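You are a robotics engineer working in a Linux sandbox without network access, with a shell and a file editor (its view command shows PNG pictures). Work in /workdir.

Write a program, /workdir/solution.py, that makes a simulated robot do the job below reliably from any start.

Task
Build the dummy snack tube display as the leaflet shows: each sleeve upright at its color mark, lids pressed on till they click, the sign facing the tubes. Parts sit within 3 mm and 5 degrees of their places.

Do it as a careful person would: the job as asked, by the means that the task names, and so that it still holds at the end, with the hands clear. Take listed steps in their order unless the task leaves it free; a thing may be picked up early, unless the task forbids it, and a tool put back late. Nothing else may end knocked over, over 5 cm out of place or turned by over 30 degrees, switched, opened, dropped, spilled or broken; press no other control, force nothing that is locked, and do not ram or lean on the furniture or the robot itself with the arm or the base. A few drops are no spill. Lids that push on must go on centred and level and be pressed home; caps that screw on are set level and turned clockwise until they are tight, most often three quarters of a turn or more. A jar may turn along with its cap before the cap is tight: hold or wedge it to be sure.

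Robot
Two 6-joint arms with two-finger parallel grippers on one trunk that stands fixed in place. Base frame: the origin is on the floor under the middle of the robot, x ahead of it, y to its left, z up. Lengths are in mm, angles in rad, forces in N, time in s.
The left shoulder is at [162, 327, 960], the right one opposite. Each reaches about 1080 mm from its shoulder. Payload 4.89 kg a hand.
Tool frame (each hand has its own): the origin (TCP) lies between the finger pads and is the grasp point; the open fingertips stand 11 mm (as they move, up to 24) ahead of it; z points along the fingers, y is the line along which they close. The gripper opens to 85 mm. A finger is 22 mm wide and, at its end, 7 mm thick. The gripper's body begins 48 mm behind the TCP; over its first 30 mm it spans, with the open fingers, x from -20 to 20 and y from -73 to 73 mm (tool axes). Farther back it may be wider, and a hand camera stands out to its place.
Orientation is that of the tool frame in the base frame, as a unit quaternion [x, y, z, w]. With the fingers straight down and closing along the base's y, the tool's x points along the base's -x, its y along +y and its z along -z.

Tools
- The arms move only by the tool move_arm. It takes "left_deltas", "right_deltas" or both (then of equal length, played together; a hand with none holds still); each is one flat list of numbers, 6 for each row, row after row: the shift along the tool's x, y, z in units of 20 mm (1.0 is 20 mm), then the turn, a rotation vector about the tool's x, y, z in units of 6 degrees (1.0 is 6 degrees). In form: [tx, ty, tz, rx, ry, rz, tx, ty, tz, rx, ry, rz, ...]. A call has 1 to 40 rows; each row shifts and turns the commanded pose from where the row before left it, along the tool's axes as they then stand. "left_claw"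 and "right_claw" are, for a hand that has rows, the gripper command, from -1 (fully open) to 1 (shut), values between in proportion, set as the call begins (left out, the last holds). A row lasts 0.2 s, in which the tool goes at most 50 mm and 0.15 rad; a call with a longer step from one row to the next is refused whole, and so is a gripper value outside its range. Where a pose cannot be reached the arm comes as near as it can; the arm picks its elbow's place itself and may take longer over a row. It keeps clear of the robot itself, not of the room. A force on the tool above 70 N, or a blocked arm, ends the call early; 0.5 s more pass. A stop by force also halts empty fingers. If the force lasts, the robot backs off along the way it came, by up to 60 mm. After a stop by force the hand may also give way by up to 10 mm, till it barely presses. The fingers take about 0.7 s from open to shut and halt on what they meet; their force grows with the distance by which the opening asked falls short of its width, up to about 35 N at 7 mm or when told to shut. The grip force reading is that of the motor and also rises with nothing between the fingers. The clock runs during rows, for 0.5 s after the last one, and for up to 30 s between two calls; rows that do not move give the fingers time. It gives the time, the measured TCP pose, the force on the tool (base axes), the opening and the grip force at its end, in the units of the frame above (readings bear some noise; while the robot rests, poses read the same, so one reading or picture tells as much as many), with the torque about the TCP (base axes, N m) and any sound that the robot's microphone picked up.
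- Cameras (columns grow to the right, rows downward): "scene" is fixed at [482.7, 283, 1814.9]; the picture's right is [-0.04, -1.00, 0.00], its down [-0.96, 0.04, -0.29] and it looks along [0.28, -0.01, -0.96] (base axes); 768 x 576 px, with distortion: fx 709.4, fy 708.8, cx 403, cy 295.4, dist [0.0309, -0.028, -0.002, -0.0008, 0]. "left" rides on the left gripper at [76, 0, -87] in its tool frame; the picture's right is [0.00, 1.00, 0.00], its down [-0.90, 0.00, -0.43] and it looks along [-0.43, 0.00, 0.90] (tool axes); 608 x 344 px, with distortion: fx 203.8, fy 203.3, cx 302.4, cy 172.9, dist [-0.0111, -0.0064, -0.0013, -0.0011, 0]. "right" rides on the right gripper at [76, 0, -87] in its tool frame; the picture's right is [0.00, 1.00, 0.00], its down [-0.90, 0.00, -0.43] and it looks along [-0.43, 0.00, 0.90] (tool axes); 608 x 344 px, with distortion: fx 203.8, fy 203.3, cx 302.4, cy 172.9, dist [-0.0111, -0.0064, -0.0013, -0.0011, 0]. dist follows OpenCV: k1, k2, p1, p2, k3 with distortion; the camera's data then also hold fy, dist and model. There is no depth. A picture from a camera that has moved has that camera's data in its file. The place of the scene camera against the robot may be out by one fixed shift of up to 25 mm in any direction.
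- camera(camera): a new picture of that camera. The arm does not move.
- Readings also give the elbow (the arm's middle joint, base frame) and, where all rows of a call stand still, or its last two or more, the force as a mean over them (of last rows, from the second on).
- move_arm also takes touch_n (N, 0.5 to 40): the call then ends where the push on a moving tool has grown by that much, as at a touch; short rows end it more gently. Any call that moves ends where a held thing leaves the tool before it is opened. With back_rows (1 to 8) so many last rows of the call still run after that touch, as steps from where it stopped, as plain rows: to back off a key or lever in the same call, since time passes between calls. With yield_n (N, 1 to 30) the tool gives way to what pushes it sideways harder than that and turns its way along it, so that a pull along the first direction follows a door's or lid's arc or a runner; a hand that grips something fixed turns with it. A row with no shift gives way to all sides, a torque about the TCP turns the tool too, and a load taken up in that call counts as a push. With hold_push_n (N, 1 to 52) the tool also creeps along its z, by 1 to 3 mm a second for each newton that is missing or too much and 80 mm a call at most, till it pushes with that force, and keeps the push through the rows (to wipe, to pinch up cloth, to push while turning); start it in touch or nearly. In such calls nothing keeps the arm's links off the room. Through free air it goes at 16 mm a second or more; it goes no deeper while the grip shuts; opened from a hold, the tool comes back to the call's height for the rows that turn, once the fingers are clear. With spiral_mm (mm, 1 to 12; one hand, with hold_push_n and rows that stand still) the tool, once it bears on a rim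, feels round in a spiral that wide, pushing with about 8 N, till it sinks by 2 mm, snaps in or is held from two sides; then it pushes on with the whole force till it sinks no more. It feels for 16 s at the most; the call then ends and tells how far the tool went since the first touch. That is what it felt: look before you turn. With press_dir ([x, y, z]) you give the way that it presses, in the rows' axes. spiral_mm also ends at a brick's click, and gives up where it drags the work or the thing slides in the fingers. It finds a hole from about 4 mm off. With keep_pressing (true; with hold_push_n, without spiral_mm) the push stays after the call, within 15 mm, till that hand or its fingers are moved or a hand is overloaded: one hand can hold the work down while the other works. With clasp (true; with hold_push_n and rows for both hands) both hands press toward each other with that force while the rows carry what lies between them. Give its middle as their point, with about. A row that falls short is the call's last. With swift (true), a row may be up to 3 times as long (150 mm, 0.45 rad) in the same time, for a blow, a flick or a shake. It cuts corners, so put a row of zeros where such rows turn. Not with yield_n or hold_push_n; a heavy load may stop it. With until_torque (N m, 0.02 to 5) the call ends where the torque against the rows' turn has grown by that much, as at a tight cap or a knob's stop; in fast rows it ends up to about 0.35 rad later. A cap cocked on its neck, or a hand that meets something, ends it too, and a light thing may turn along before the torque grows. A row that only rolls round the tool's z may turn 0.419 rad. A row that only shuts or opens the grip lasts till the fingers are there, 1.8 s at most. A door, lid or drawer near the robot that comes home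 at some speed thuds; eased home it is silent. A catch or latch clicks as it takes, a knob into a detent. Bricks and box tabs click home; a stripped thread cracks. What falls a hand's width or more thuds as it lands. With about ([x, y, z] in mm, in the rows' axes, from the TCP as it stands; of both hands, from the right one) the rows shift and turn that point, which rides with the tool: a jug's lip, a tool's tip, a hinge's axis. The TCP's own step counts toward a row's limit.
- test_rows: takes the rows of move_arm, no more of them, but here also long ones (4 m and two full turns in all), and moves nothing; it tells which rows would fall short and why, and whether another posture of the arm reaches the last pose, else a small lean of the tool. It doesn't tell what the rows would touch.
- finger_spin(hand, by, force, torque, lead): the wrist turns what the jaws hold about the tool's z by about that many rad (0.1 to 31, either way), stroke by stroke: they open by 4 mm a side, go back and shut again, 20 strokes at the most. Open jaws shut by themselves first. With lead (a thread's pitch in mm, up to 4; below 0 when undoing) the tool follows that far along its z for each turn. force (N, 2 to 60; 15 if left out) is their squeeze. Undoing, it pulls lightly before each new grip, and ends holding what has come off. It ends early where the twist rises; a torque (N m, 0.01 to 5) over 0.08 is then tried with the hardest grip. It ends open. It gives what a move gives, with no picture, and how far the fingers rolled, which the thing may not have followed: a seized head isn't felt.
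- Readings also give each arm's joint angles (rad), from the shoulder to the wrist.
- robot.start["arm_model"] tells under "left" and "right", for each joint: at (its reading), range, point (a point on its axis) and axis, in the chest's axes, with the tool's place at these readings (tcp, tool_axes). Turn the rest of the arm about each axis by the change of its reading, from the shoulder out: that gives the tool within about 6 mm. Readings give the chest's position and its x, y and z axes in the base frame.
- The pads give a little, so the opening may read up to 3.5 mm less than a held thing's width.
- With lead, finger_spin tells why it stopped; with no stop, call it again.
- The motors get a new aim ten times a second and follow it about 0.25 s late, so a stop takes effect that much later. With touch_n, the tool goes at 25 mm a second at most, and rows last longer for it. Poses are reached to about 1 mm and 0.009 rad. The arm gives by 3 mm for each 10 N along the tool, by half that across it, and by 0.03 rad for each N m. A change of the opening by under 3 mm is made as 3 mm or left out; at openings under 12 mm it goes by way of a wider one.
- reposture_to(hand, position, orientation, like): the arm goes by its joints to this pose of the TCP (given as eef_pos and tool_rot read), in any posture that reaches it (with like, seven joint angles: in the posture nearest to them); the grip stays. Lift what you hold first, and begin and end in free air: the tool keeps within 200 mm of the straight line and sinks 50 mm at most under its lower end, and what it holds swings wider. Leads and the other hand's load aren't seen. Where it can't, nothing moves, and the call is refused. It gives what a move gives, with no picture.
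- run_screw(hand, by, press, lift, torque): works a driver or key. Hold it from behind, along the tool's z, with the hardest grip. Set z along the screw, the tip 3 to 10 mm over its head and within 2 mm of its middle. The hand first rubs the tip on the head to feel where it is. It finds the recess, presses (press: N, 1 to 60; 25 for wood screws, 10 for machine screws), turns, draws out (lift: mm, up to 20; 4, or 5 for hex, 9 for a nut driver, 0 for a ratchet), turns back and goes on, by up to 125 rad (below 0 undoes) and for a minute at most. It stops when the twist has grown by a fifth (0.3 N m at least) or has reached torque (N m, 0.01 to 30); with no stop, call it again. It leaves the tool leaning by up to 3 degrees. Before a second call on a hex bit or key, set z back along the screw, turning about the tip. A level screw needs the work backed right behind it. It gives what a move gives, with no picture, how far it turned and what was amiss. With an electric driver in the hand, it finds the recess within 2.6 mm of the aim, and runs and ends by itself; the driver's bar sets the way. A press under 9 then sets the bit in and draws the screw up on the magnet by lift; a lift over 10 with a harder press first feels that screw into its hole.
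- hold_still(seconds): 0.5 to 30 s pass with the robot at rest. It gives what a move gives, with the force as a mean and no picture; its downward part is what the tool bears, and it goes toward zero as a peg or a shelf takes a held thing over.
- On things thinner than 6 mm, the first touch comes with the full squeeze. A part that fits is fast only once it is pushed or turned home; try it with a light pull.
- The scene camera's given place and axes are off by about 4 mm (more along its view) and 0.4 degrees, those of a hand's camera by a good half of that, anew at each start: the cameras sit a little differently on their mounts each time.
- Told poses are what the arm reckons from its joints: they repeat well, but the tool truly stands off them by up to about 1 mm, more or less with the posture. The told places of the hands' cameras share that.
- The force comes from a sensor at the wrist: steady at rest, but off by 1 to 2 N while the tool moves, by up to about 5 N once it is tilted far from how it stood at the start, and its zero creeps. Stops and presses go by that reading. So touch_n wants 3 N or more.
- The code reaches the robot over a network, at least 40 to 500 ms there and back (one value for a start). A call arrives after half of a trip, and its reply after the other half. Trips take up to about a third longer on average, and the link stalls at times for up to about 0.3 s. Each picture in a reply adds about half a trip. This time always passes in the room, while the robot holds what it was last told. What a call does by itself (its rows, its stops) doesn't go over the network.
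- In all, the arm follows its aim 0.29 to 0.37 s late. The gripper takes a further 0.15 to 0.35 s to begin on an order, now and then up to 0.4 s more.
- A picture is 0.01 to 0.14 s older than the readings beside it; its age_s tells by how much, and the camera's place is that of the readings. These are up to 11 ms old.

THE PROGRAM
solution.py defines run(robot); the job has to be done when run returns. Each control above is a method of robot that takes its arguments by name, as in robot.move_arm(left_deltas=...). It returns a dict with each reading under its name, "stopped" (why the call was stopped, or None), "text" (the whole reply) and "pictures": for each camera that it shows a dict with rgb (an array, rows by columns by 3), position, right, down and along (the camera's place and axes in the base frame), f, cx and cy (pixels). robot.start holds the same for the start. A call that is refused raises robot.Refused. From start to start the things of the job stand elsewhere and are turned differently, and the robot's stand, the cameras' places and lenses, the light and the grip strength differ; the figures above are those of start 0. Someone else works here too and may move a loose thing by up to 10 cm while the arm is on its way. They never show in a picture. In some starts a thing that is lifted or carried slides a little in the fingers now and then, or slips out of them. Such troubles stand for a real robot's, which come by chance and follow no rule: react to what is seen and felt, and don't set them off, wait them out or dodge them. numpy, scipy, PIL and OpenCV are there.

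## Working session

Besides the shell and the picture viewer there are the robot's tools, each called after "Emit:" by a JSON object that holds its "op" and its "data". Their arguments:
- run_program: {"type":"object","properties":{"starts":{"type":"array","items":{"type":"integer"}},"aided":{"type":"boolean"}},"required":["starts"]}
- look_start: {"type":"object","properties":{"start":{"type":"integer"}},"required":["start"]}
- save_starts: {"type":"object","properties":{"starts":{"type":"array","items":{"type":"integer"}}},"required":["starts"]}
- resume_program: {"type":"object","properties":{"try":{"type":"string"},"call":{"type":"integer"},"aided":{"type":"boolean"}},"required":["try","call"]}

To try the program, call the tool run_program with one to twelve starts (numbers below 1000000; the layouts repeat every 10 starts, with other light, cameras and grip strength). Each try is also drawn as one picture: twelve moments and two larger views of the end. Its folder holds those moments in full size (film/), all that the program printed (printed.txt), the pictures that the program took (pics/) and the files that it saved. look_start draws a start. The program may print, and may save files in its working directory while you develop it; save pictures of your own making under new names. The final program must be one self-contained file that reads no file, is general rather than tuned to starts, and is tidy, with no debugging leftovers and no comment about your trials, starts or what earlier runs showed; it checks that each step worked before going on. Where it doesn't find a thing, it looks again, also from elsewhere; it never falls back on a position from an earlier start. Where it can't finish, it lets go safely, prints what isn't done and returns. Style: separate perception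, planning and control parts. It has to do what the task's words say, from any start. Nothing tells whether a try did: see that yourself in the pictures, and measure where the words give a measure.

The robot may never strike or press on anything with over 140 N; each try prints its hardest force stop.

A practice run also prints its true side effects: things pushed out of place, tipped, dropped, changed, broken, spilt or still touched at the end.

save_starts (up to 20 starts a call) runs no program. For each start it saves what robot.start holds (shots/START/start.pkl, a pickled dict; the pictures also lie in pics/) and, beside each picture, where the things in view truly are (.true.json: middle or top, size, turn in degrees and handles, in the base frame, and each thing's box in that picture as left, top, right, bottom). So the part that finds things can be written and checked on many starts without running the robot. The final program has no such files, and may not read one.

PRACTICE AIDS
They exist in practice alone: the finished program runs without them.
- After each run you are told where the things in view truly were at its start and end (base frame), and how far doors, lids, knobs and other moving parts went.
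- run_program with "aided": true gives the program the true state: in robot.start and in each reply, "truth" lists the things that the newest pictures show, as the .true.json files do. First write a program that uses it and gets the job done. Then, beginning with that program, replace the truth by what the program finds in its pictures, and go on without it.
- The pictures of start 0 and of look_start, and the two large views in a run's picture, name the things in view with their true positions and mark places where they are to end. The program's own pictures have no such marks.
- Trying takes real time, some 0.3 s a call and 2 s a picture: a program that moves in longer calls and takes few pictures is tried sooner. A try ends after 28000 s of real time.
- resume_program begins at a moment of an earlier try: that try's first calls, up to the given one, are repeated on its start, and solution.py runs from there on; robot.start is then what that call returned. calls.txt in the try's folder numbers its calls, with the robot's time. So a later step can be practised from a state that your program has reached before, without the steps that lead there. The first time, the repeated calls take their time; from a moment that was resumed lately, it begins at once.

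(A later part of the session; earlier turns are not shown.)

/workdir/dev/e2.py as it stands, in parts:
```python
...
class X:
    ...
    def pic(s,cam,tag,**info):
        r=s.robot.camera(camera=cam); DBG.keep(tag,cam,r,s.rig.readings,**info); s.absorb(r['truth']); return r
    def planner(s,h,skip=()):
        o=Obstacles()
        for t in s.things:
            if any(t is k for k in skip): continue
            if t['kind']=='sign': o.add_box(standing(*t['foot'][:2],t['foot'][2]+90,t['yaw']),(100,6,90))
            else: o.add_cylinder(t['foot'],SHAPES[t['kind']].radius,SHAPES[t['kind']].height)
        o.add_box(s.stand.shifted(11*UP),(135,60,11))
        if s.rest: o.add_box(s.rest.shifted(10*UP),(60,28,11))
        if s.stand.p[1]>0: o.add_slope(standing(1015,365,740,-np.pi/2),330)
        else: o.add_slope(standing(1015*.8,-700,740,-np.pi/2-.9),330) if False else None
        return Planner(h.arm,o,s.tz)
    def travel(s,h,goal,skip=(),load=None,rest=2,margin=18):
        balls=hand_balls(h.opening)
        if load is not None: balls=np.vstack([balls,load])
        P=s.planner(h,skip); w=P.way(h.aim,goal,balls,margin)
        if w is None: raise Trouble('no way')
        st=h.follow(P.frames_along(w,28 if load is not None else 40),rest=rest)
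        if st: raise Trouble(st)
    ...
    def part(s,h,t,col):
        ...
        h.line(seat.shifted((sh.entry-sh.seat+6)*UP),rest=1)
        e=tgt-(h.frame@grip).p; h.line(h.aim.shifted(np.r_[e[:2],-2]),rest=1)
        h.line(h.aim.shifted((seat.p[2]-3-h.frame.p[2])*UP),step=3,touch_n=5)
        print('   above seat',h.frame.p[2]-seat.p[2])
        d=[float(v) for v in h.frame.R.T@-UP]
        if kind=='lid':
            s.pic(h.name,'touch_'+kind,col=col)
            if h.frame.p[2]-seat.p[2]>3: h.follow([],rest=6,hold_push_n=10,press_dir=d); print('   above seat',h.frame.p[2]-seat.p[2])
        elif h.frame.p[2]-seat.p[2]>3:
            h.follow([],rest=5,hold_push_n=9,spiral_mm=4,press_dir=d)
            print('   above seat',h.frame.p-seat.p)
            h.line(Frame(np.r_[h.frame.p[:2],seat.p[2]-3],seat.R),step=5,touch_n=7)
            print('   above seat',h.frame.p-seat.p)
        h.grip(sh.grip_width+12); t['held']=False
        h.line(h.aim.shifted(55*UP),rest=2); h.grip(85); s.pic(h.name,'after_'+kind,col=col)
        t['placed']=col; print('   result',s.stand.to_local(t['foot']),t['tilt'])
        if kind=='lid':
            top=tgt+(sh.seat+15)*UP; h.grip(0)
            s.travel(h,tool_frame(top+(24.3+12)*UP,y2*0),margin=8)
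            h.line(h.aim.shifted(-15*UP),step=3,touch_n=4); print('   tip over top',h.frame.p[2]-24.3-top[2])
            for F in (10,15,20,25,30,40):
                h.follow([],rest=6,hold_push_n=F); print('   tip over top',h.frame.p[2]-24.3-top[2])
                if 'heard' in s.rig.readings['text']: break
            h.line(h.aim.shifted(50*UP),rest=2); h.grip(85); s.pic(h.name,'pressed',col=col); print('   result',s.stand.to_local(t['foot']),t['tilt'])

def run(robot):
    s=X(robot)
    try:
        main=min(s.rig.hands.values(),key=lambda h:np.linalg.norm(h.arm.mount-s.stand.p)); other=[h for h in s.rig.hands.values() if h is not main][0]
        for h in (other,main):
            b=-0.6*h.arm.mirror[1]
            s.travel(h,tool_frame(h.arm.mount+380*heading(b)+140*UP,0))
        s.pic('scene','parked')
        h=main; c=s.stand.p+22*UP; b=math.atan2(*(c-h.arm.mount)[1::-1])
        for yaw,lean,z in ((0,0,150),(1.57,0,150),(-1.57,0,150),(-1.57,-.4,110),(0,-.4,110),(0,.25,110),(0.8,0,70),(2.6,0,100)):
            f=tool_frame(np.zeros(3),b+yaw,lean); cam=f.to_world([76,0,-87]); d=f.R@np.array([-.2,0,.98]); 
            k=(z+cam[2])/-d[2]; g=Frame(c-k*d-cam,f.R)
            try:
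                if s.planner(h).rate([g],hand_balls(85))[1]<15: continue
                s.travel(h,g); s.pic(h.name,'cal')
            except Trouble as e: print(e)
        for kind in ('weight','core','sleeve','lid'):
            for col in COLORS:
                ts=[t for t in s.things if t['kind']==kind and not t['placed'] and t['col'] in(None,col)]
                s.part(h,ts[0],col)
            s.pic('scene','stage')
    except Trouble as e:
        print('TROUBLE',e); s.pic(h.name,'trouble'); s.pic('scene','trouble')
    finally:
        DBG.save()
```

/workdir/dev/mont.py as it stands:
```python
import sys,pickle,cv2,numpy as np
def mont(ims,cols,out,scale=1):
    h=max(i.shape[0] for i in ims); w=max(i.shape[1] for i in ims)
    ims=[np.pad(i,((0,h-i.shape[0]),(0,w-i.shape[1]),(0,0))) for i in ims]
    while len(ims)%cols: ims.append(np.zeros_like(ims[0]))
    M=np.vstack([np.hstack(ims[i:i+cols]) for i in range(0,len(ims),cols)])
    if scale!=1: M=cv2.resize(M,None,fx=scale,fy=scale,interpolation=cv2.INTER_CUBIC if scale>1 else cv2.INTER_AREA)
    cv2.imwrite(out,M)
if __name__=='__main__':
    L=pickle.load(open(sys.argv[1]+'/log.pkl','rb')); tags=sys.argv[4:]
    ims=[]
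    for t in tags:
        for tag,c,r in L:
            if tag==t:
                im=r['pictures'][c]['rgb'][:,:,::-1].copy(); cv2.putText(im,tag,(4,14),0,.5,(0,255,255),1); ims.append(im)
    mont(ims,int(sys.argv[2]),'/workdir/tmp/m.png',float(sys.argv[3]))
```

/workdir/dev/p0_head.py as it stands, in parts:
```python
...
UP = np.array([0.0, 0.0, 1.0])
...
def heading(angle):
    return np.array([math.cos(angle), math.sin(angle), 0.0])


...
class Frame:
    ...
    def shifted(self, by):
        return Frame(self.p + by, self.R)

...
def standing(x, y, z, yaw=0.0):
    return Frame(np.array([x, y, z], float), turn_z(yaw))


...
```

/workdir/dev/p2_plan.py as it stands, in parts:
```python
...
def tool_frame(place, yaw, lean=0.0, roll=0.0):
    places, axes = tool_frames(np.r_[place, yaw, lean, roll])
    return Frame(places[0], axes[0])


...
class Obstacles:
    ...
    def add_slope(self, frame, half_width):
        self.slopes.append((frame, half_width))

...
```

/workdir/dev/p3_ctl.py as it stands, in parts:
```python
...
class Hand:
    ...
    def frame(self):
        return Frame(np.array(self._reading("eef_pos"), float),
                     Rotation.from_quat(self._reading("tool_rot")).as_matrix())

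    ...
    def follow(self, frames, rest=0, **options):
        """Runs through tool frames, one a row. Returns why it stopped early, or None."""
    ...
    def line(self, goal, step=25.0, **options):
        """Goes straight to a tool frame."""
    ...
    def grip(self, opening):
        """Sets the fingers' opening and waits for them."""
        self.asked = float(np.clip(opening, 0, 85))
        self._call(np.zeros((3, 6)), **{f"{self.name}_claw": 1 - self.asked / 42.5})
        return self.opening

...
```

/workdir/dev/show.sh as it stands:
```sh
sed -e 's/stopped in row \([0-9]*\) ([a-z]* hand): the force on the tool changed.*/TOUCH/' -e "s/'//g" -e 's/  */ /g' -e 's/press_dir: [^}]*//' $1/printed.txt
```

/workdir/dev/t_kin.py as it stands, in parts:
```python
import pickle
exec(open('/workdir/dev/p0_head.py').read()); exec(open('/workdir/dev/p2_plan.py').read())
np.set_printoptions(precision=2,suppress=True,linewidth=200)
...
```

```bash
cd /workdir; bash dev/show.sh runs/007_start0 | grep -E "==|above|hold_push|result|inhand|plan|TOUCH|heard|tip|reach" | cut -c1-170 | head -48; cat > dev/logs.py <<'EOF'
import pickle,cv2,numpy as np,sys,glob
sys.path.insert(0,'/workdir/dev')
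from mont import mont
def load(run):
    L=pickle.load(open(glob.glob(f'/workdir/runs/{run}*')[0]+'/log.pkl','rb'))
    for e in L: e['pic']['rgb']=cv2.imdecode(e['pic']['rgb'],1)
    return L
if __name__=='__main__':
    L=load(sys.argv[1]); ims=[]
    for t in sys.argv[4:]:
        for i,e in enumerate(L):
            if e['tag']==t or str(i)==t:
                im=e['pic']['rgb'][:,:,::-1].copy()
                if im.shape[0]>400: im=cv2.resize(im,(459,344),interpolation=cv2.INTER_AREA)
                cv2.putText(im,f"{i} {e['tag']}",(4,14),0,.5,(0,255,255),1); ims.append(im)
    mont(ims,int(sys.argv[2]),'/workdir/tmp/m.png',float(sys.argv[3]))
EOF
python3 dev/logs.py 007 3 0.85 sign sign_over sign_around sign_lift sign_slot sign_touch over_lid
```

```text
== lid green [673. -7. 740.]
plan [ 0. -20. 30.]
 inhand [-0.32 -0.31 -0.4 ] tilt 0
 inhand [-0.07 -0.67 0.5 ] tilt 1
 . 372.9 l n7 {touch_n: 5} p[791.5 378.5 863.5] e[ 0.27 -0.07 5.51] r[ 5. 5. -2.] F[ 0.2 -0.4 1.2] T[0.01 0.05 0.01] w58.0 g20.4 TOUCH 
 above seat 1.35680559996365
 result [-86.54 -13.99 102. ] 0
 . 384.9 l n5 {touch_n: 4} p[792.4 380.1 879.9] e[0.43 0.64 2.8 ] r[2. 2. 0.] F[0.2 0.1 1.5] T[-0.04 0.04 0. ] w0.0 g25.2 TOUCH 
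 tip over top -0.1999999999999318
 . 386.8 l n6 {hold_push_n: 10} p[792.7 380.1 879.6] e[ 0.3 0. -0.3] r[ 0. -4. -0.] F[-0.7 0.1 10. ] T[-0.05 0.1 0. ] w0.0 g25.2 
 tip over top -0.4999999999998863
 . 388.7 l n6 {hold_push_n: 15} p[792.8 380.1 879.4] e[ 0.1 0. -0.2] r[-0. -2. -0.] F[ 0. 0. 14.4] T[-0.03 0.1 0. ] w0.0 g24.7 
 tip over top -0.6999999999999318
 . 390.7 l n6 {hold_push_n: 20} p[792.9 380.1 879.4] e[0.1 0. 0. ] r[ 2. -0. 0.] F[-1.3 -0.2 20. ] T[-0.03 0.16 0. ] w0.0 g25.0 
 tip over top -0.6999999999999318
 . 392.6 l n6 {hold_push_n: 25} p[792.7 380.4 878.3] e[-0.2 0.3 -1.1] r[0. 0. 0.] F[-2.9 -0.2 23.7] T[-0.04 0.17 -0.02] w0.0 g25.0 [heard: snap]
 tip over top -1.7999999999999545
 result [-86.51 -12.99 101. ] 0
== lid pink [857. 92. 740.]
plan [ 0. 50. 40.]
 inhand [-0.26 -0.31 0.3 ] tilt 0
 inhand [0.24 0.46 1. ] tilt 0
 . 417.3 l n7 {touch_n: 5} p[795.1 292.4 864.3] e[0.41 0.19 5.31] r[-3. 1. -0.] F[-0.1 -0.7 1.6] T[ 0.06 0.04 -0.01] w58.8 g27.2 TOUCH 
 above seat 2.1568055999636044
 result [ 0.51 -14.03 102. ] 0
 . 429.6 l n5 {touch_n: 4} p[794.5 292.3 880.2] e[-0.51 -0.21 3.1 ] r[-4. 2. 2.] F[ 0. -0.3 1. ] T[0. 0.02 0.01] w0.0 g25.0 TOUCH 
 tip over top 0.10000000000013642
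 . 431.5 l n6 {hold_push_n: 10} p[795. 292.2 879.8] e[ 0.5 -0.1 -0.4] r[ 0. -2. 0.] F[-1.8 -0.2 9.9] T[0. 0.09 0.01] w0.0 g25.0 
 tip over top -0.2999999999999545
 . 433.4 l n6 {hold_push_n: 15} p[795. 292.1 879.7] e[ 0. -0.1 -0.1] r[ 0. -4. 0.] F[-1. -0.5 13.3] T[0.05 0.08 0.01] w0.0 g25.1 
 tip over top -0.3999999999998636
 . 435.3 l n6 {hold_push_n: 20} p[795.3 292. 879.4] e[ 0.3 -0.1 -0.3] r[ 0. -2. 0.] F[-1.8 -0.4 19. ] T[0.05 0.1 0. ] w0.0 g24.6 
 tip over top -0.6999999999999318
 . 437.3 l n6 {hold_push_n: 25} p[795.1 291.9 878.3] e[-0.2 -0.1 -1.1] r[2. 0. 0.] F[-3.3 0.2 24.8] T[0. 0.13 0. ] w0.0 g25.3 [heard: snap]
 tip over top -1.7999999999999545
 result [ 0.55 -13.03 101. ] 0
== lid blue [975. 64. 740.]
plan [ -20. -180. -40.]
 inhand [-0.06 -0.45 -0.13] tilt 0
 inhand [-0.15 -0.18 -0.07] tilt 0
 . 468.1 l n7 {touch_n: 5} p[800.9 202.8 866.6] e[-0.14 -0.5 5.42] r[ 1. -3. 3.] F[ 1. -1.2 2.2] T[ 0.09 0.13 -0.03] w58.0 g20.4 TOUCH 
 above seat 1.8611213832762132
 result [ 87.6 -13.07 102. ] 0
 . 480.5 l n5 {touch_n: 4} p[797.8 205.4 880.2] e[-0.24 -0.16 3.1 ] r[ 4. 2. -8.] F[-0.2 -0.9 1.4] T[ 0.1 -0.01 0. ] w0.0 g25.2 TOUCH 
 tip over top 0.10000000000013642
 . 482.4 l n6 {hold_push_n: 10} p[798.2 205.4 879.8] e[ 0.4 0. -0.4] r[-0. -2. -0.] F[-1.2 -0.5 10.2] T[0.12 0.09 0. ] w0.0 g24.7 
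 tip over top -0.2999999999999545
 . 484.3 l n6 {hold_push_n: 15} p[798.3 205.3 879.6] e[ 0.1 -0.1 -0.2] r[-0. -2. -0.] F[-2.7 -0.5 14.1] T[0.13 0.1 0. ] w0.0 g24.9 
```

View /workdir/tmp/m.png

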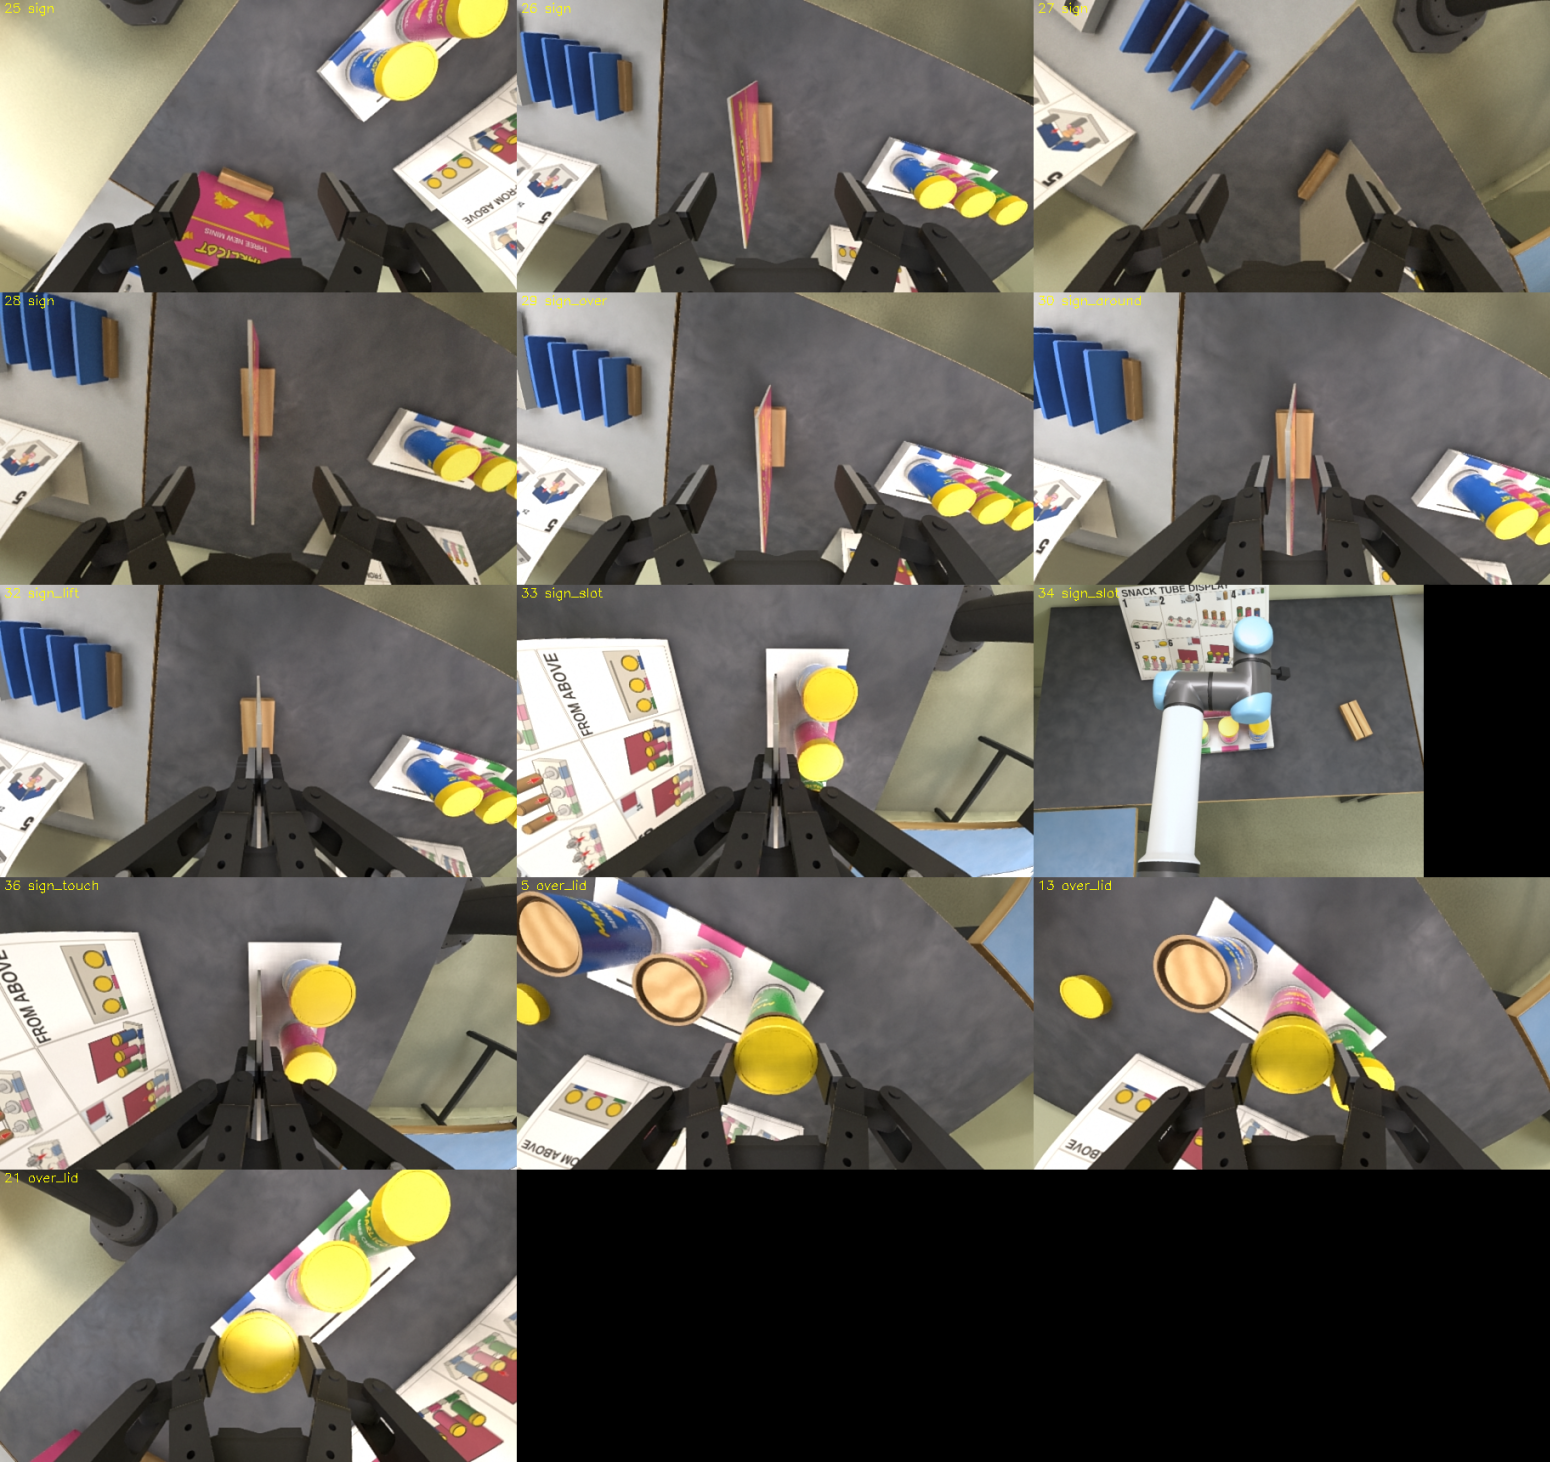

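```bash
cd /workdir/dev
cat >> dbg.py <<'EOF'
import builtins
_trace=open('trace.txt','w')
def print(*a,**k):
    builtins.print(*a,file=_trace,flush=True)
EOF
sed -i 's/printed.txt/trace.txt/' show.sh
python3 - <<'EOF'
s=open('e2.py').read()
s=s.replace("for F in (10,15,20,25,30,40):","for F in (30,40):")
s=s.replace("        if s.stand.p[1]>0: o.add_slope(standing(1015,365,740,-np.pi/2),330)","        if s.stand.p[1]>0: o.add_slope(standing(1020,330,740,-np.pi/2),260)")
s=s.replace("h.follow([],rest=5,hold_push_n=9,spiral_mm=4,press_dir=d)","h.follow([],rest=5,hold_push_n=9,spiral_mm=3,press_dir=d)").replace("elif h.frame.p[2]-seat.p[2]>3:","elif h.frame.p[2]-seat.p[2]>3.5:")
s=s.replace("""                s.part(h,ts[0],col)
""","""                for k in range(2):
                    try: s.part(h,ts[0],col); break
                    except Trouble as e:
                        print('TROUBLE',e); s.pic(h.name,'trouble'); h.grip(85); h.line(h.aim.shifted(30*UP),rest=10); s.pic(h.name,'trouble'); s.travel(h,tool_frame(h.arm.mount+380*heading(0)+140*UP,0)); s.pic('scene','trouble'); print('  NOW',ts[0]); ts[0]['held']=False
                        if ts[0]['tilt']>10 or k: ts[0]['placed']='lost'; break
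""")
open('e2.py','w').write(s)
EOF
cat p0_head.py p2_plan.py p3_ctl.py dbg.py e2.py > ../solution.py
```

```text
(no output)
```

Emit:
{"op": "run_program", "data": {"starts": [1,3,4,7,12,15,18,19], "aided": true}}

```text
start 1: the program ran to its end; ended at 489 s after 274 calls; force stops 0; side effects: none; picture: runs/008_start1/film.png
truly, at the start (base frame, mm): display stand middle [766.0, 323.0, 751.0], turned 139.0 degrees; ballast weight middle [652.0, 117.0, 754.0], turned -93.0 degrees; wooden core middle [744.0, 671.0, 781.0], turned 74.0 degrees; green sleeve middle [775.0, 570.0, 783.0], turned 13.0 degrees; ballast weight middle [967.0, 257.0, 754.0], turned 4.0 degrees; wooden core middle [856.0, 672.0, 781.0], turned 107.0 degrees; pink sleeve middle [954.0, 567.0, 783.0], turned 56.0 degrees; ballast weight middle [981.0, 132.0, 754.0], turned 146.0 degrees; wooden core middle [981.0, 396.0, 781.0], turned 44.0 degrees; blue sleeve middle [690.0, 515.0, 783.0], turned 151.0 degrees; display sign middle [877.0, -129.0, 835.0], turned -172.0 degrees; tube lid middle [745.0, -54.0, 747.0], turned 19.0 degrees; tube lid middle [800.0, 105.0, 747.0], turned -21.0 degrees; tube lid middle [882.0, 6.0, 747.0], turned -92.0 degrees
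truly, at the end (base frame, mm): display stand middle [765.0, 322.0, 751.0], turned 139.0 degrees; ballast weight middle [840.0, 276.0, 772.0], turned -73.0 degrees; green sleeve middle [840.0, 275.0, 810.0], turned -8.0 degrees; ballast weight middle [774.0, 333.0, 772.0], turned -98.0 degrees; pink sleeve middle [774.0, 333.0, 810.0], turned -58.0 degrees; ballast weight middle [708.0, 390.0, 772.0], turned -2.0 degrees; blue sleeve middle [709.0, 390.0, 810.0], turned 142.0 degrees; display sign middle [877.0, -129.0, 835.0], turned -172.0 degrees; tube lid middle [840.0, 275.0, 848.0], turned 39.0 degrees; tube lid middle [774.0, 333.0, 848.0], turned -11.0 degrees; tube lid middle [709.0, 390.0, 848.0], turned -173.0 degrees; leaflet middle [1140.0, 374.0, 873.0], turned -92.0 degrees

start 3: the program ran to its end; ended at 472 s after 264 calls; force stops 0; side effects: none; picture: runs/008_start3/film.png
truly, at the start (base frame, mm): display stand middle [850.0, 446.0, 751.0], turned -91.0 degrees; ballast weight middle [655.0, 307.0, 754.0], turned 160.0 degrees; wooden core middle [972.0, 466.0, 781.0], turned 116.0 degrees; green sleeve middle [710.0, 441.0, 783.0], turned 141.0 degrees; ballast weight middle [755.0, 173.0, 754.0], turned -173.0 degrees; wooden core middle [973.0, 265.0, 781.0], turned -42.0 degrees; pink sleeve middle [855.0, 688.0, 783.0], turned -175.0 degrees; ballast weight middle [909.0, 169.0, 754.0], turned 94.0 degrees; wooden core middle [985.0, 665.0, 781.0], turned -162.0 degrees; blue sleeve middle [689.0, 585.0, 783.0], turned -99.0 degrees; display sign middle [796.0, -122.0, 835.0], turned -146.0 degrees; tube lid middle [700.0, 14.0, 747.0], turned -34.0 degrees; tube lid middle [823.0, 87.0, 747.0], turned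 -166.0 degrees; tube lid middle [998.0, 72.0, 747.0], turned 53.0 degrees; sign rest middle [795.0, -120.0, 750.0], turned -56.0 degrees
truly, at the end (base frame, mm): display stand middle [851.0, 446.0, 751.0], turned -91.0 degrees; ballast weight middle [838.0, 533.0, 772.0], turned 180.0 degrees; green sleeve middle [838.0, 533.0, 810.0], turned 161.0 degrees; ballast weight middle [836.0, 446.0, 772.0], turned -154.0 degrees; pink sleeve middle [837.0, 446.0, 810.0], turned -165.0 degrees; ballast weight middle [835.0, 359.0, 772.0], turned 114.0 degrees; blue sleeve middle [835.0, 360.0, 810.0], turned -88.0 degrees; display sign middle [796.0, -122.0, 835.0], turned -146.0 degrees; tube lid middle [838.0, 533.0, 848.0], turned 16.0 degrees; tube lid middle [837.0, 446.0, 848.0], turned -116.0 degrees; tube lid middle [835.0, 360.0, 848.0], turned -87.0 degrees; leaflet middle [1151.0, 349.0, 873.0], turned -87.0 degrees

start 4: the program ran to its end; ended at 504 s after 276 calls; force stops 0; side effects: none; picture: runs/008_start4/film.png
truly, at the start (base frame, mm): display stand middle [848.0, 307.0, 751.0], turned -68.0 degrees; ballast weight middle [649.0, 112.0, 754.0], turned -71.0 degrees; wooden core middle [666.0, 577.0, 781.0], turned 133.0 degrees; green sleeve middle [863.0, 606.0, 783.0], turned 169.0 degrees; ballast weight middle [671.0, 280.0, 754.0], turned 72.0 degrees; wooden core middle [687.0, 427.0, 781.0], turned -167.0 degrees; pink sleeve middle [969.0, 566.0, 783.0], turned 15.0 degrees; ballast weight middle [992.0, 1.0, 754.0], turned -50.0 degrees; wooden core middle [884.0, 501.0, 781.0], turned 166.0 degrees; blue sleeve middle [694.0, 665.0, 783.0], turned -46.0 degrees; display sign middle [916.0, -116.0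, 835.0], turned -150.0 degrees; tube lid middle [768.0, 102.0, 747.0], turned -73.0 degrees; tube lid middle [707.0, -15.0, 747.0], turned 174.0 degrees; tube lid middle [892.0, 9.0, 747.0], turned 164.0 degrees
truly, at the end (base frame, mm): display stand middle [848.0, 307.0, 751.0], turned -68.0 degrees; ballast weight middle [802.0, 383.0, 772.0], turned -37.0 degrees; green sleeve middle [802.0, 383.0, 810.0], turned 138.0 degrees; ballast weight middle [690.0, 366.0, 754.0], turned 67.0 degrees; pink sleeve middle [835.0, 302.0, 801.0], turned -135.0 degrees; ballast weight middle [868.0, 221.0, 772.0], turned -150.0 degrees; wooden core middle [868.0, 221.0, 808.0], turned 166.0 degrees; blue sleeve middle [806.0, 659.0, 766.0], turned -48.0 degrees; display sign middle [916.0, -116.0, 835.0], turned -150.0 degrees; tube lid middle [802.0, 383.0, 848.0], turned -71.0 degrees; tube lid middle [835.0, 302.0, 839.0], turned 173.0 degrees; tube lid middle [870.0, 220.0, 845.0], turned 23.0 degrees; leaflet middle [1129.0, 363.0, 873.0], turned -89.0 degrees; sign rest middle [915.0, -113.0, 750.0], turned -60.0 degrees

start 7: the program ran to its end; ended at 392 s after 255 calls; force stops 0; side effects: none; picture: runs/008_start7/film.png
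truly, at the start (base frame, mm): display stand middle [849.0, -453.0, 751.0], turned -98.0 degrees; ballast weight middle [751.0, -673.0, 754.0], turned 38.0 degrees; wooden core middle [608.0, -425.0, 781.0], turned 50.0 degrees; green sleeve middle [1053.0, -161.0, 783.0], turned 81.0 degrees; ballast weight middle [709.0, -306.0, 754.0], turned -92.0 degrees; wooden core middle [789.0, -208.0, 781.0], turned 12.0 degrees; pink sleeve middle [938.0, -234.0, 783.0], turned -98.0 degrees; ballast weight middle [475.0, -781.0, 754.0], turned -132.0 degrees; wooden core middle [1079.0, -256.0, 781.0], turned 105.0 degrees; blue sleeve middle [890.0, -134.0, 783.0], turned -68.0 degrees; display sign middle [510.0, -690.0, 835.0], turned 137.0 degrees; tube lid middle [542.0, -522.0, 747.0], turned -70.0 degrees; tube lid middle [632.0, -603.0, 747.0], turned 138.0 degrees; tube lid middle [786.0, -767.0, 747.0], turned 162.0 degrees; sign rest middle [512.0, -687.0, 750.0], turned -133.0 degrees
truly, at the end (base frame, mm): display stand middle [849.0, -453.0, 751.0], turned -98.0 degrees; ballast weight middle [848.0, -365.0, 772.0], turned 58.0 degrees; wooden core middle [847.0, -365.0, 808.0], turned 50.0 degrees; green sleeve middle [847.0, -365.0, 810.0], turned 170.0 degrees; ballast weight middle [836.0, -451.0, 772.0], turned -102.0 degrees; wooden core middle [835.0, -451.0, 808.0], turned -37.0 degrees; pink sleeve middle [836.0, -451.0, 810.0], turned -148.0 degrees; wooden core middle [823.0, -537.0, 799.0], turned -162.0 degrees; blue sleeve middle [823.0, -537.0, 801.0], turned -129.0 degrees; display sign middle [510.0, -690.0, 835.0], turned 137.0 degrees; tube lid middle [847.0, -365.0, 848.0], turned -20.0 degrees; tube lid middle [836.0, -451.0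, 848.0], turned 118.0 degrees; tube lid middle [823.0, -537.0, 839.0], turned 153.0 degrees; leaflet middle [1090.0, -589.0, 873.0], turned -129.0 degrees; sign rest middle [512.0, -687.0, 750.0], turned -133.0 degrees

start 12: the program ran to its end; ended at 414 s after 262 calls; force stops 0; side effects: none; picture: runs/008_start12/film.png
truly, at the start (base frame, mm): display stand middle [820.0, 306.0, 751.0], turned -90.0 degrees; ballast weight middle [956.0, 229.0, 754.0], turned 6.0 degrees; wooden core middle [711.0, 684.0, 781.0], turned 75.0 degrees; green sleeve middle [788.0, 551.0, 783.0], turned -105.0 degrees; ballast weight middle [670.0, 169.0, 754.0], turned -35.0 degrees; wooden core middle [972.0, 438.0, 781.0], turned -61.0 degrees; pink sleeve middle [967.0, 556.0, 783.0], turned -126.0 degrees; ballast weight middle [924.0, 116.0, 754.0], turned 13.0 degrees; wooden core middle [710.0, 444.0, 781.0], turned 36.0 degrees; blue sleeve middle [678.0, 566.0, 783.0], turned 159.0 degrees; display sign middle [772.0, -129.0, 835.0], turned -150.0 degrees; tube lid middle [667.0, -6.0, 747.0], turned 3.0 degrees; tube lid middle [771.0, 86.0, 747.0], turned -99.0 degrees; tube lid middle [933.0, -35.0, 747.0], turned 97.0 degrees; mold panel middle [818.0, -479.0, 773.0], turned 0.0 degrees; mold panel middle [818.0, -443.0, 773.0], turned 0.0 degrees
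truly, at the end (base frame, mm): display stand middle [820.0, 306.0, 751.0], turned -90.0 degrees; ballast weight middle [806.0, 393.0, 772.0], turned -83.0 degrees; green sleeve middle [807.0, 393.0, 810.0], turned -95.0 degrees; ballast weight middle [806.0, 306.0, 772.0], turned -25.0 degrees; pink sleeve middle [807.0, 306.0, 810.0], turned 64.0 degrees; ballast weight middle [806.0, 219.0, 772.0], turned -87.0 degrees; wooden core middle [807.0, 219.0, 808.0], turned -3.0 degrees; blue sleeve middle [807.0, 219.0, 810.0], turned 88.0 degrees; display sign middle [772.0, -129.0, 835.0], turned -150.0 degrees; tube lid middle [807.0, 393.0, 848.0], turned 52.0 degrees; tube lid middle [807.0, 306.0, 848.0], turned -39.0 degrees; tube lid middle [933.0, -35.0, 747.0], turned 97.0 degrees

start 15: the program ran to its end; ended at 495 s after 264 calls; force stops 0; side effects: none; picture: runs/008_start15/film.png
truly, at the start (base frame, mm): display stand middle [824.0, 327.0, 751.0], turned 148.0 degrees; ballast weight middle [671.0, 128.0, 754.0], turned -96.0 degrees; wooden core middle [762.0, 520.0, 781.0], turned 113.0 degrees; green sleeve middle [760.0, 611.0, 783.0], turned 25.0 degrees; ballast weight middle [800.0, 138.0, 754.0], turned -56.0 degrees; wooden core middle [990.0, 556.0, 781.0], turned -38.0 degrees; pink sleeve middle [869.0, 545.0, 783.0], turned -87.0 degrees; ballast weight middle [968.0, 114.0, 754.0], turned -166.0 degrees; wooden core middle [829.0, 688.0, 781.0], turned 178.0 degrees; blue sleeve middle [687.0, 717.0, 783.0], turned -11.0 degrees; display sign middle [825.0, -119.0, 835.0], turned -164.0 degrees; tube lid middle [700.0, -27.0, 747.0], turned -20.0 degrees; tube lid middle [864.0, 47.0, 747.0],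 turned 97.0 degrees; tube lid middle [973.0, -12.0, 747.0], turned 40.0 degrees
truly, at the end (base frame, mm): display stand middle [823.0, 327.0, 751.0], turned 149.0 degrees; ballast weight middle [905.0, 294.0, 772.0], turned -82.0 degrees; green sleeve middle [905.0, 294.0, 810.0], turned -9.0 degrees; ballast weight middle [831.0, 339.0, 772.0], turned -46.0 degrees; pink sleeve middle [831.0, 339.0, 810.0], turned -107.0 degrees; ballast weight middle [756.0, 384.0, 772.0], turned 54.0 degrees; blue sleeve middle [757.0, 384.0, 810.0], turned -41.0 degrees; display sign middle [825.0, -119.0, 835.0], turned -164.0 degrees; tube lid middle [905.0, 294.0, 848.0], turned 11.0 degrees; tube lid middle [831.0, 339.0, 848.0], turned 117.0 degrees; tube lid middle [757.0, 384.0, 848.0], turned -91.0 degrees; leaflet middle [1149.0, 272.0, 873.0], turned -84.0 degrees

start 18: the program ran to its end; ended at 531 s after 278 calls; force stops 0; side effects: none; picture: runs/008_start18/film.png
truly, at the start (base frame, mm): display stand middle [752.0, -418.0, 751.0], turned -133.0 degrees; ballast weight middle [657.0, -275.0, 754.0], turned -65.0 degrees; wooden core middle [823.0, -139.0, 781.0], turned 82.0 degrees; green sleeve middle [900.0, -195.0, 783.0], turned -89.0 degrees; ballast weight middle [617.0, -358.0, 754.0], turned -62.0 degrees; wooden core middle [867.0, -456.0, 781.0], turned 143.0 degrees; pink sleeve middle [926.0, -300.0, 783.0], turned 150.0 degrees; ballast weight middle [684.0, -633.0, 754.0], turned -21.0 degrees; wooden core middle [995.0, -360.0, 781.0], turned -9.0 degrees; blue sleeve middle [1014.0, -103.0, 783.0], turned -94.0 degrees; display sign middle [447.0, -695.0, 835.0], turned 126.0 degrees; tube lid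 middle [468.0, -528.0, 747.0], turned 131.0 degrees; tube lid middle [530.0, -457.0, 747.0], turned 41.0 degrees; tube lid middle [592.0, -703.0, 747.0], turned -92.0 degrees; sign rest middle [449.0, -693.0, 750.0], turned -144.0 degrees
truly, at the end (base frame, mm): display stand middle [752.0, -418.0, 751.0], turned -133.0 degrees; ballast weight middle [801.0, -345.0, 772.0], turned -65.0 degrees; wooden core middle [801.0, -344.0, 808.0], turned 72.0 degrees; green sleeve middle [802.0, -344.0, 810.0], turned -89.0 degrees; ballast weight middle [742.0, -408.0, 772.0], turned -63.0 degrees; wooden core middle [743.0, -408.0, 808.0], turned 144.0 degrees; pink sleeve middle [743.0, -408.0, 810.0], turned 146.0 degrees; ballast weight middle [683.0, -472.0, 772.0], turned -11.0 degrees; blue sleeve middle [683.0, -471.0, 810.0], turned 76.0 degrees; display sign middle [447.0, -695.0, 835.0], turned 126.0 degrees; tube lid middle [802.0, -344.0, 848.0], turned 130.0 degrees; tube lid middle [743.0, -408.0, 848.0], turned 61.0 degrees; tube lid middle [683.0, -471.0, 848.0], turned -62.0 degrees; sign rest middle [449.0, -693.0, 750.0], turned -144.0 degrees; leaflet middle [1062.0, -534.0, 873.0], turned -139.0 degrees

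start 19: the program ran to its end; ended at 522 s after 280 calls; force stops 2, the hardest at 101 N; side effects: none; picture: runs/008_start19/film.png
truly, at the start (base frame, mm): display stand middle [845.0, 323.0, 751.0], turned 18.0 degrees; ballast weight middle [762.0, 106.0, 754.0], turned 88.0 degrees; wooden core middle [651.0, 690.0, 781.0], turned 162.0 degrees; green sleeve middle [764.0, 606.0, 783.0], turned 9.0 degrees; ballast weight middle [939.0, 98.0, 754.0], turned -85.0 degrees; wooden core middle [893.0, 515.0, 781.0], turned -138.0 degrees; pink sleeve middle [915.0, 658.0, 783.0], turned -120.0 degrees; ballast weight middle [946.0, -83.0, 754.0], turned 174.0 degrees; wooden core middle [658.0, 463.0, 781.0], turned 4.0 degrees; blue sleeve middle [661.0, 543.0, 783.0], turned 143.0 degrees; display sign middle [768.0, -104.0, 835.0], turned -169.0 degrees; tube lid middle [649.0, -1.0, 747.0], turned -68.0 degrees; tube lid middle [778.0, 1.0, 747.0], turned 179.0 degrees; tube lid middle [923.0, -2.0, 747.0], turned 171.0 degrees; sign rest middle [767.0, -101.0, 750.0], turned -79.0 degrees
truly, at the end (base frame, mm): display stand middle [845.0, 323.0, 751.0], turned 18.0 degrees; ballast weight middle [768.0, 283.0, 772.0], turned 98.0 degrees; wooden core middle [767.0, 283.0, 808.0], turned 117.0 degrees; green sleeve middle [622.0, 96.0, 766.0], turned -108.0 degrees; ballast weight middle [849.0, 310.0, 772.0], turned 153.0 degrees; pink sleeve middle [849.0, 310.0, 810.0], turned -145.0 degrees; ballast weight middle [946.0, -83.0, 754.0], turned 174.0 degrees; wooden core middle [929.0, 335.0, 799.0], turned -63.0 degrees; blue sleeve middle [942.0, 331.0, 874.0], turned 124.0 degrees; display sign middle [768.0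, -104.0, 835.0], turned -169.0 degrees; tube lid middle [768.0, 283.0, 845.0], turned -37.0 degrees; tube lid middle [849.0, 310.0, 848.0], turned -151.0 degrees; tube lid middle [862.0, 422.0, 759.0], turned 82.0 degrees
```

```bash
cd /workdir; for s in 1 3 4 7 12 15 18 19; do echo "### $s"; bash dev/show.sh runs/008_start$s | awk '/^==/{h=$0} /TROUBLE|MOVED|NOW|reach|left the|leaves|thud|force above|over 70|stopped in/{print h " :: " $0} /inhand/{gsub(/[\[\]]/," "); if ($2*$2+$3*$3+$4*$4>2.5 || $6>1) print h " :: " $0}' | sed 's/p\[.*w\([0-9]\)/ w\1/' | cut -c1-230; done
```

```text
### 1
== weight green [652. 117. 740.] :: MOVED ballast weight [652. 117. 740.] -> [641. 29. 740.]
== weight pink [967. 257. 740.] ::  inhand  1.57 0.58 0.24  tilt 0
== weight pink [967. 257. 740.] ::  . 102.9 l n5 {hold_push_n: 9, spiral_mm: 3}  w21.6 g29.2 stopped in row 5 (left hand): it sank and bears again, or is held from two sides; the commanded pose is now the measured one [the left to
== weight blue [981. 132. 740.] ::  inhand  -0.14 2.17 -0.23  tilt 0
== weight blue [981. 132. 740.] ::  . 146.0 l n5 {hold_push_n: 9, spiral_mm: 3}  w21.6 g29.3 stopped in row 5 (left hand): it sank and bears again, or is held from two sides; the commanded pose is now the measured one [the left to
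== core blue [981. 396. 740.] ::  inhand  1.17 1.36 0.16  tilt 1
== core blue [981. 396. 740.] ::  . 239.9 l n5 {hold_push_n: 9, spiral_mm: 3}  w47.1 g28.5 stopped in row 5 (left hand): it sank and bears again, or is held from two sides; the commanded pose is now the measured one [the left tool
== lid blue [882. 6. 740.] ::  inhand   0.28 1.59 -0.13  tilt 0
### 3
### 4
== weight pink [671. 280. 740.] :: MOVED ballast weight [671. 280. 740.] -> [690. 367. 740.]
== weight pink [671. 280. 740.] :: TROUBLE no way
== weight pink [671. 280. 740.] ::  NOW {kind: weight, col: None, foot: array([690., 367., 740.]), yaw: 1.1693705988362009, tilt: 0, placed: False, held: True}
== weight pink [690. 367. 740.] :: TROUBLE no way
== weight pink [690. 367. 740.] ::  NOW {kind: weight, col: None, foot: array([690., 366., 740.]), yaw: 1.1693705988362009, tilt: 0, placed: False, held: True}
== sleeve blue [694. 665. 740.] ::  . 358.0 l n27 {}  w47.2 g0.0 stopped in row 11 (left hand): the held thing left the tool; the commanded pose is now the measured one [heard: thud]
== sleeve blue [694. 665. 740.] :: TROUBLE stopped in row 11 (left hand): the held thing left the tool; the commanded pose is now the measured one
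== sleeve blue [694. 665. 740.] ::  NOW {kind: sleeve, col: blue, foot: array([806., 659., 735.]), yaw: -0.8377580409572782, tilt: 90, placed: False, held: True}
== lid blue [892. 9. 740.] ::  inhand  -1.49 -0.53 0.19  tilt 0
### 7
== weight blue [ 475. -781. 740.] :: TROUBLE no way
== weight blue [ 475. -781. 740.] ::  NOW {kind: weight, col: None, foot: array([ 475., -781., 740.]), yaw: -2.303834612632515, tilt: 0, placed: False}
== weight blue [ 475. -781. 740.] :: TROUBLE no way
== weight blue [ 475. -781. 740.] ::  NOW {kind: weight, col: None, foot: array([ 475., -781., 740.]), yaw: -2.303834612632515, tilt: 0, placed: False, held: False}
### 12
== core green [711. 684. 740.] ::  . 125.5 l n5 {}  w28.1 g0.1 stopped in row 5 (left hand): the held thing left the tool; the commanded pose is now the measured one 
== core green [711. 684. 740.] ::  inhand  -0.78 2.16 35.3   tilt 0
== core green [711. 684. 740.] :: TROUBLE stopped in row 5 (left hand): the held thing left the tool; the commanded pose is now the measured one
== core green [711. 684. 740.] ::  NOW {kind: core, col: None, foot: array([710., 686., 740.]), yaw: 1.3089969389957472, tilt: 0, placed: False, held: True}
== sleeve pink [967. 556. 740.] ::  inhand  -1.57 -0.37 0.21  tilt 1
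== lid blue [933. -35. 740.] :: TROUBLE no way
== lid blue [933. -35. 740.] ::  NOW {kind: lid, col: None, foot: array([933., -35., 740.]), yaw: 1.6929693744344996, tilt: 0, placed: False}
== lid blue [933. -35. 740.] :: TROUBLE no way
== lid blue [933. -35. 740.] ::  NOW {kind: lid, col: None, foot: array([933., -35., 740.]), yaw: 1.6929693744344996, tilt: 0, placed: False, held: False}
### 15
== weight blue [968. 114. 740.] ::  . 138.9 l n5 {hold_push_n: 9, spiral_mm: 3}  w22.0 g35.1 stopped in row 5 (left hand): it sank and bears again, or is held from two sides; the commanded pose is now the measured one [the left to
== core pink [990. 556. 740.] ::  inhand  -1.1 0.78 1.01  tilt 1
== lid blue [973. -12. 740.] ::  inhand  -3.35 0.65 1.32  tilt 1
### 18
== sleeve pink [ 926. -300. 740.] ::  . 293.0 r n5 {}  w47.4 g0.2 stopped in row 5 (right hand): the held thing left the tool; the commanded pose is now the measured one 
== sleeve pink [ 926. -300. 740.] ::  inhand   1.33 2.1 34.59  tilt 0
== sleeve pink [ 926. -300. 740.] :: TROUBLE stopped in row 5 (right hand): the held thing left the tool; the commanded pose is now the measured one
== sleeve pink [ 926. -300. 740.] ::  NOW {kind: sleeve, col: pink, foot: array([ 925., -298., 740.]), yaw: 2.548180707911721, tilt: 0, placed: False, held: True}
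### 19
== weight blue [946. -83. 740.] :: TROUBLE no way
== weight blue [946. -83. 740.] ::  NOW {kind: weight, col: None, foot: array([946., -83., 740.]), yaw: 3.036872898470133, tilt: 0, placed: False}
== weight blue [946. -83. 740.] :: TROUBLE no way
== weight blue [946. -83. 740.] ::  NOW {kind: weight, col: None, foot: array([946., -83., 740.]), yaw: 3.036872898470133, tilt: 0, placed: False, held: False}
== core green [651. 690. 740.] ::  . 132.2 l n5 {}  w28.1 g0.1 stopped in row 5 (left hand): the held thing left the tool; the commanded pose is now the measured one 
== core green [651. 690. 740.] ::  inhand   0.11 1.33 35.4   tilt 0
== core green [651. 690. 740.] :: TROUBLE stopped in row 5 (left hand): the held thing left the tool; the commanded pose is now the measured one
== core green [651. 690. 740.] ::  NOW {kind: core, col: None, foot: array([650., 691., 740.]), yaw: 2.7401669256310974, tilt: 0, placed: False, held: True}
== sleeve green [764. 606. 740.] :: MOVED green sleeve [765. 283. 862.] -> [622. 98. 736.]
== lid blue [923. -2. 740.] ::  inhand  -0.56 -1.75 -5.44  tilt 10
== lid blue [923. -2. 740.] ::  . 491.3 l n3 {}  w57.8 g36.5 stopped in row 3 (left hand): the force on the tool passed its limit at 101 N (the readings are from after the stop); the commanded pose is now the me [stops so far: 1, 
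== lid blue [923. -2. 740.] :: MOVED tube lid [934. 335. 911.] -> [862. 422. 736.]
== lid blue [923. -2. 740.] ::  . 510.1 l n24 {}  w0.0 g29.6 stopped in row 24 (left hand): the force on the tool passed its limit at 83 N (the readings are from after the stop); the commanded pose is now the me [stops so far: 2, 
== lid blue [923. -2. 740.] :: TROUBLE stopped in row 24 (left hand): the force on the tool passed its limit at 83 N (the readings are from after the stop); the commanded pose is now the measured one
== lid blue [923. -2. 740.] ::  NOW {kind: lid, col: None, foot: array([862., 422., 736.]), yaw: 1.4311699866353502, tilt: 156, placed: blue, held: False}
```

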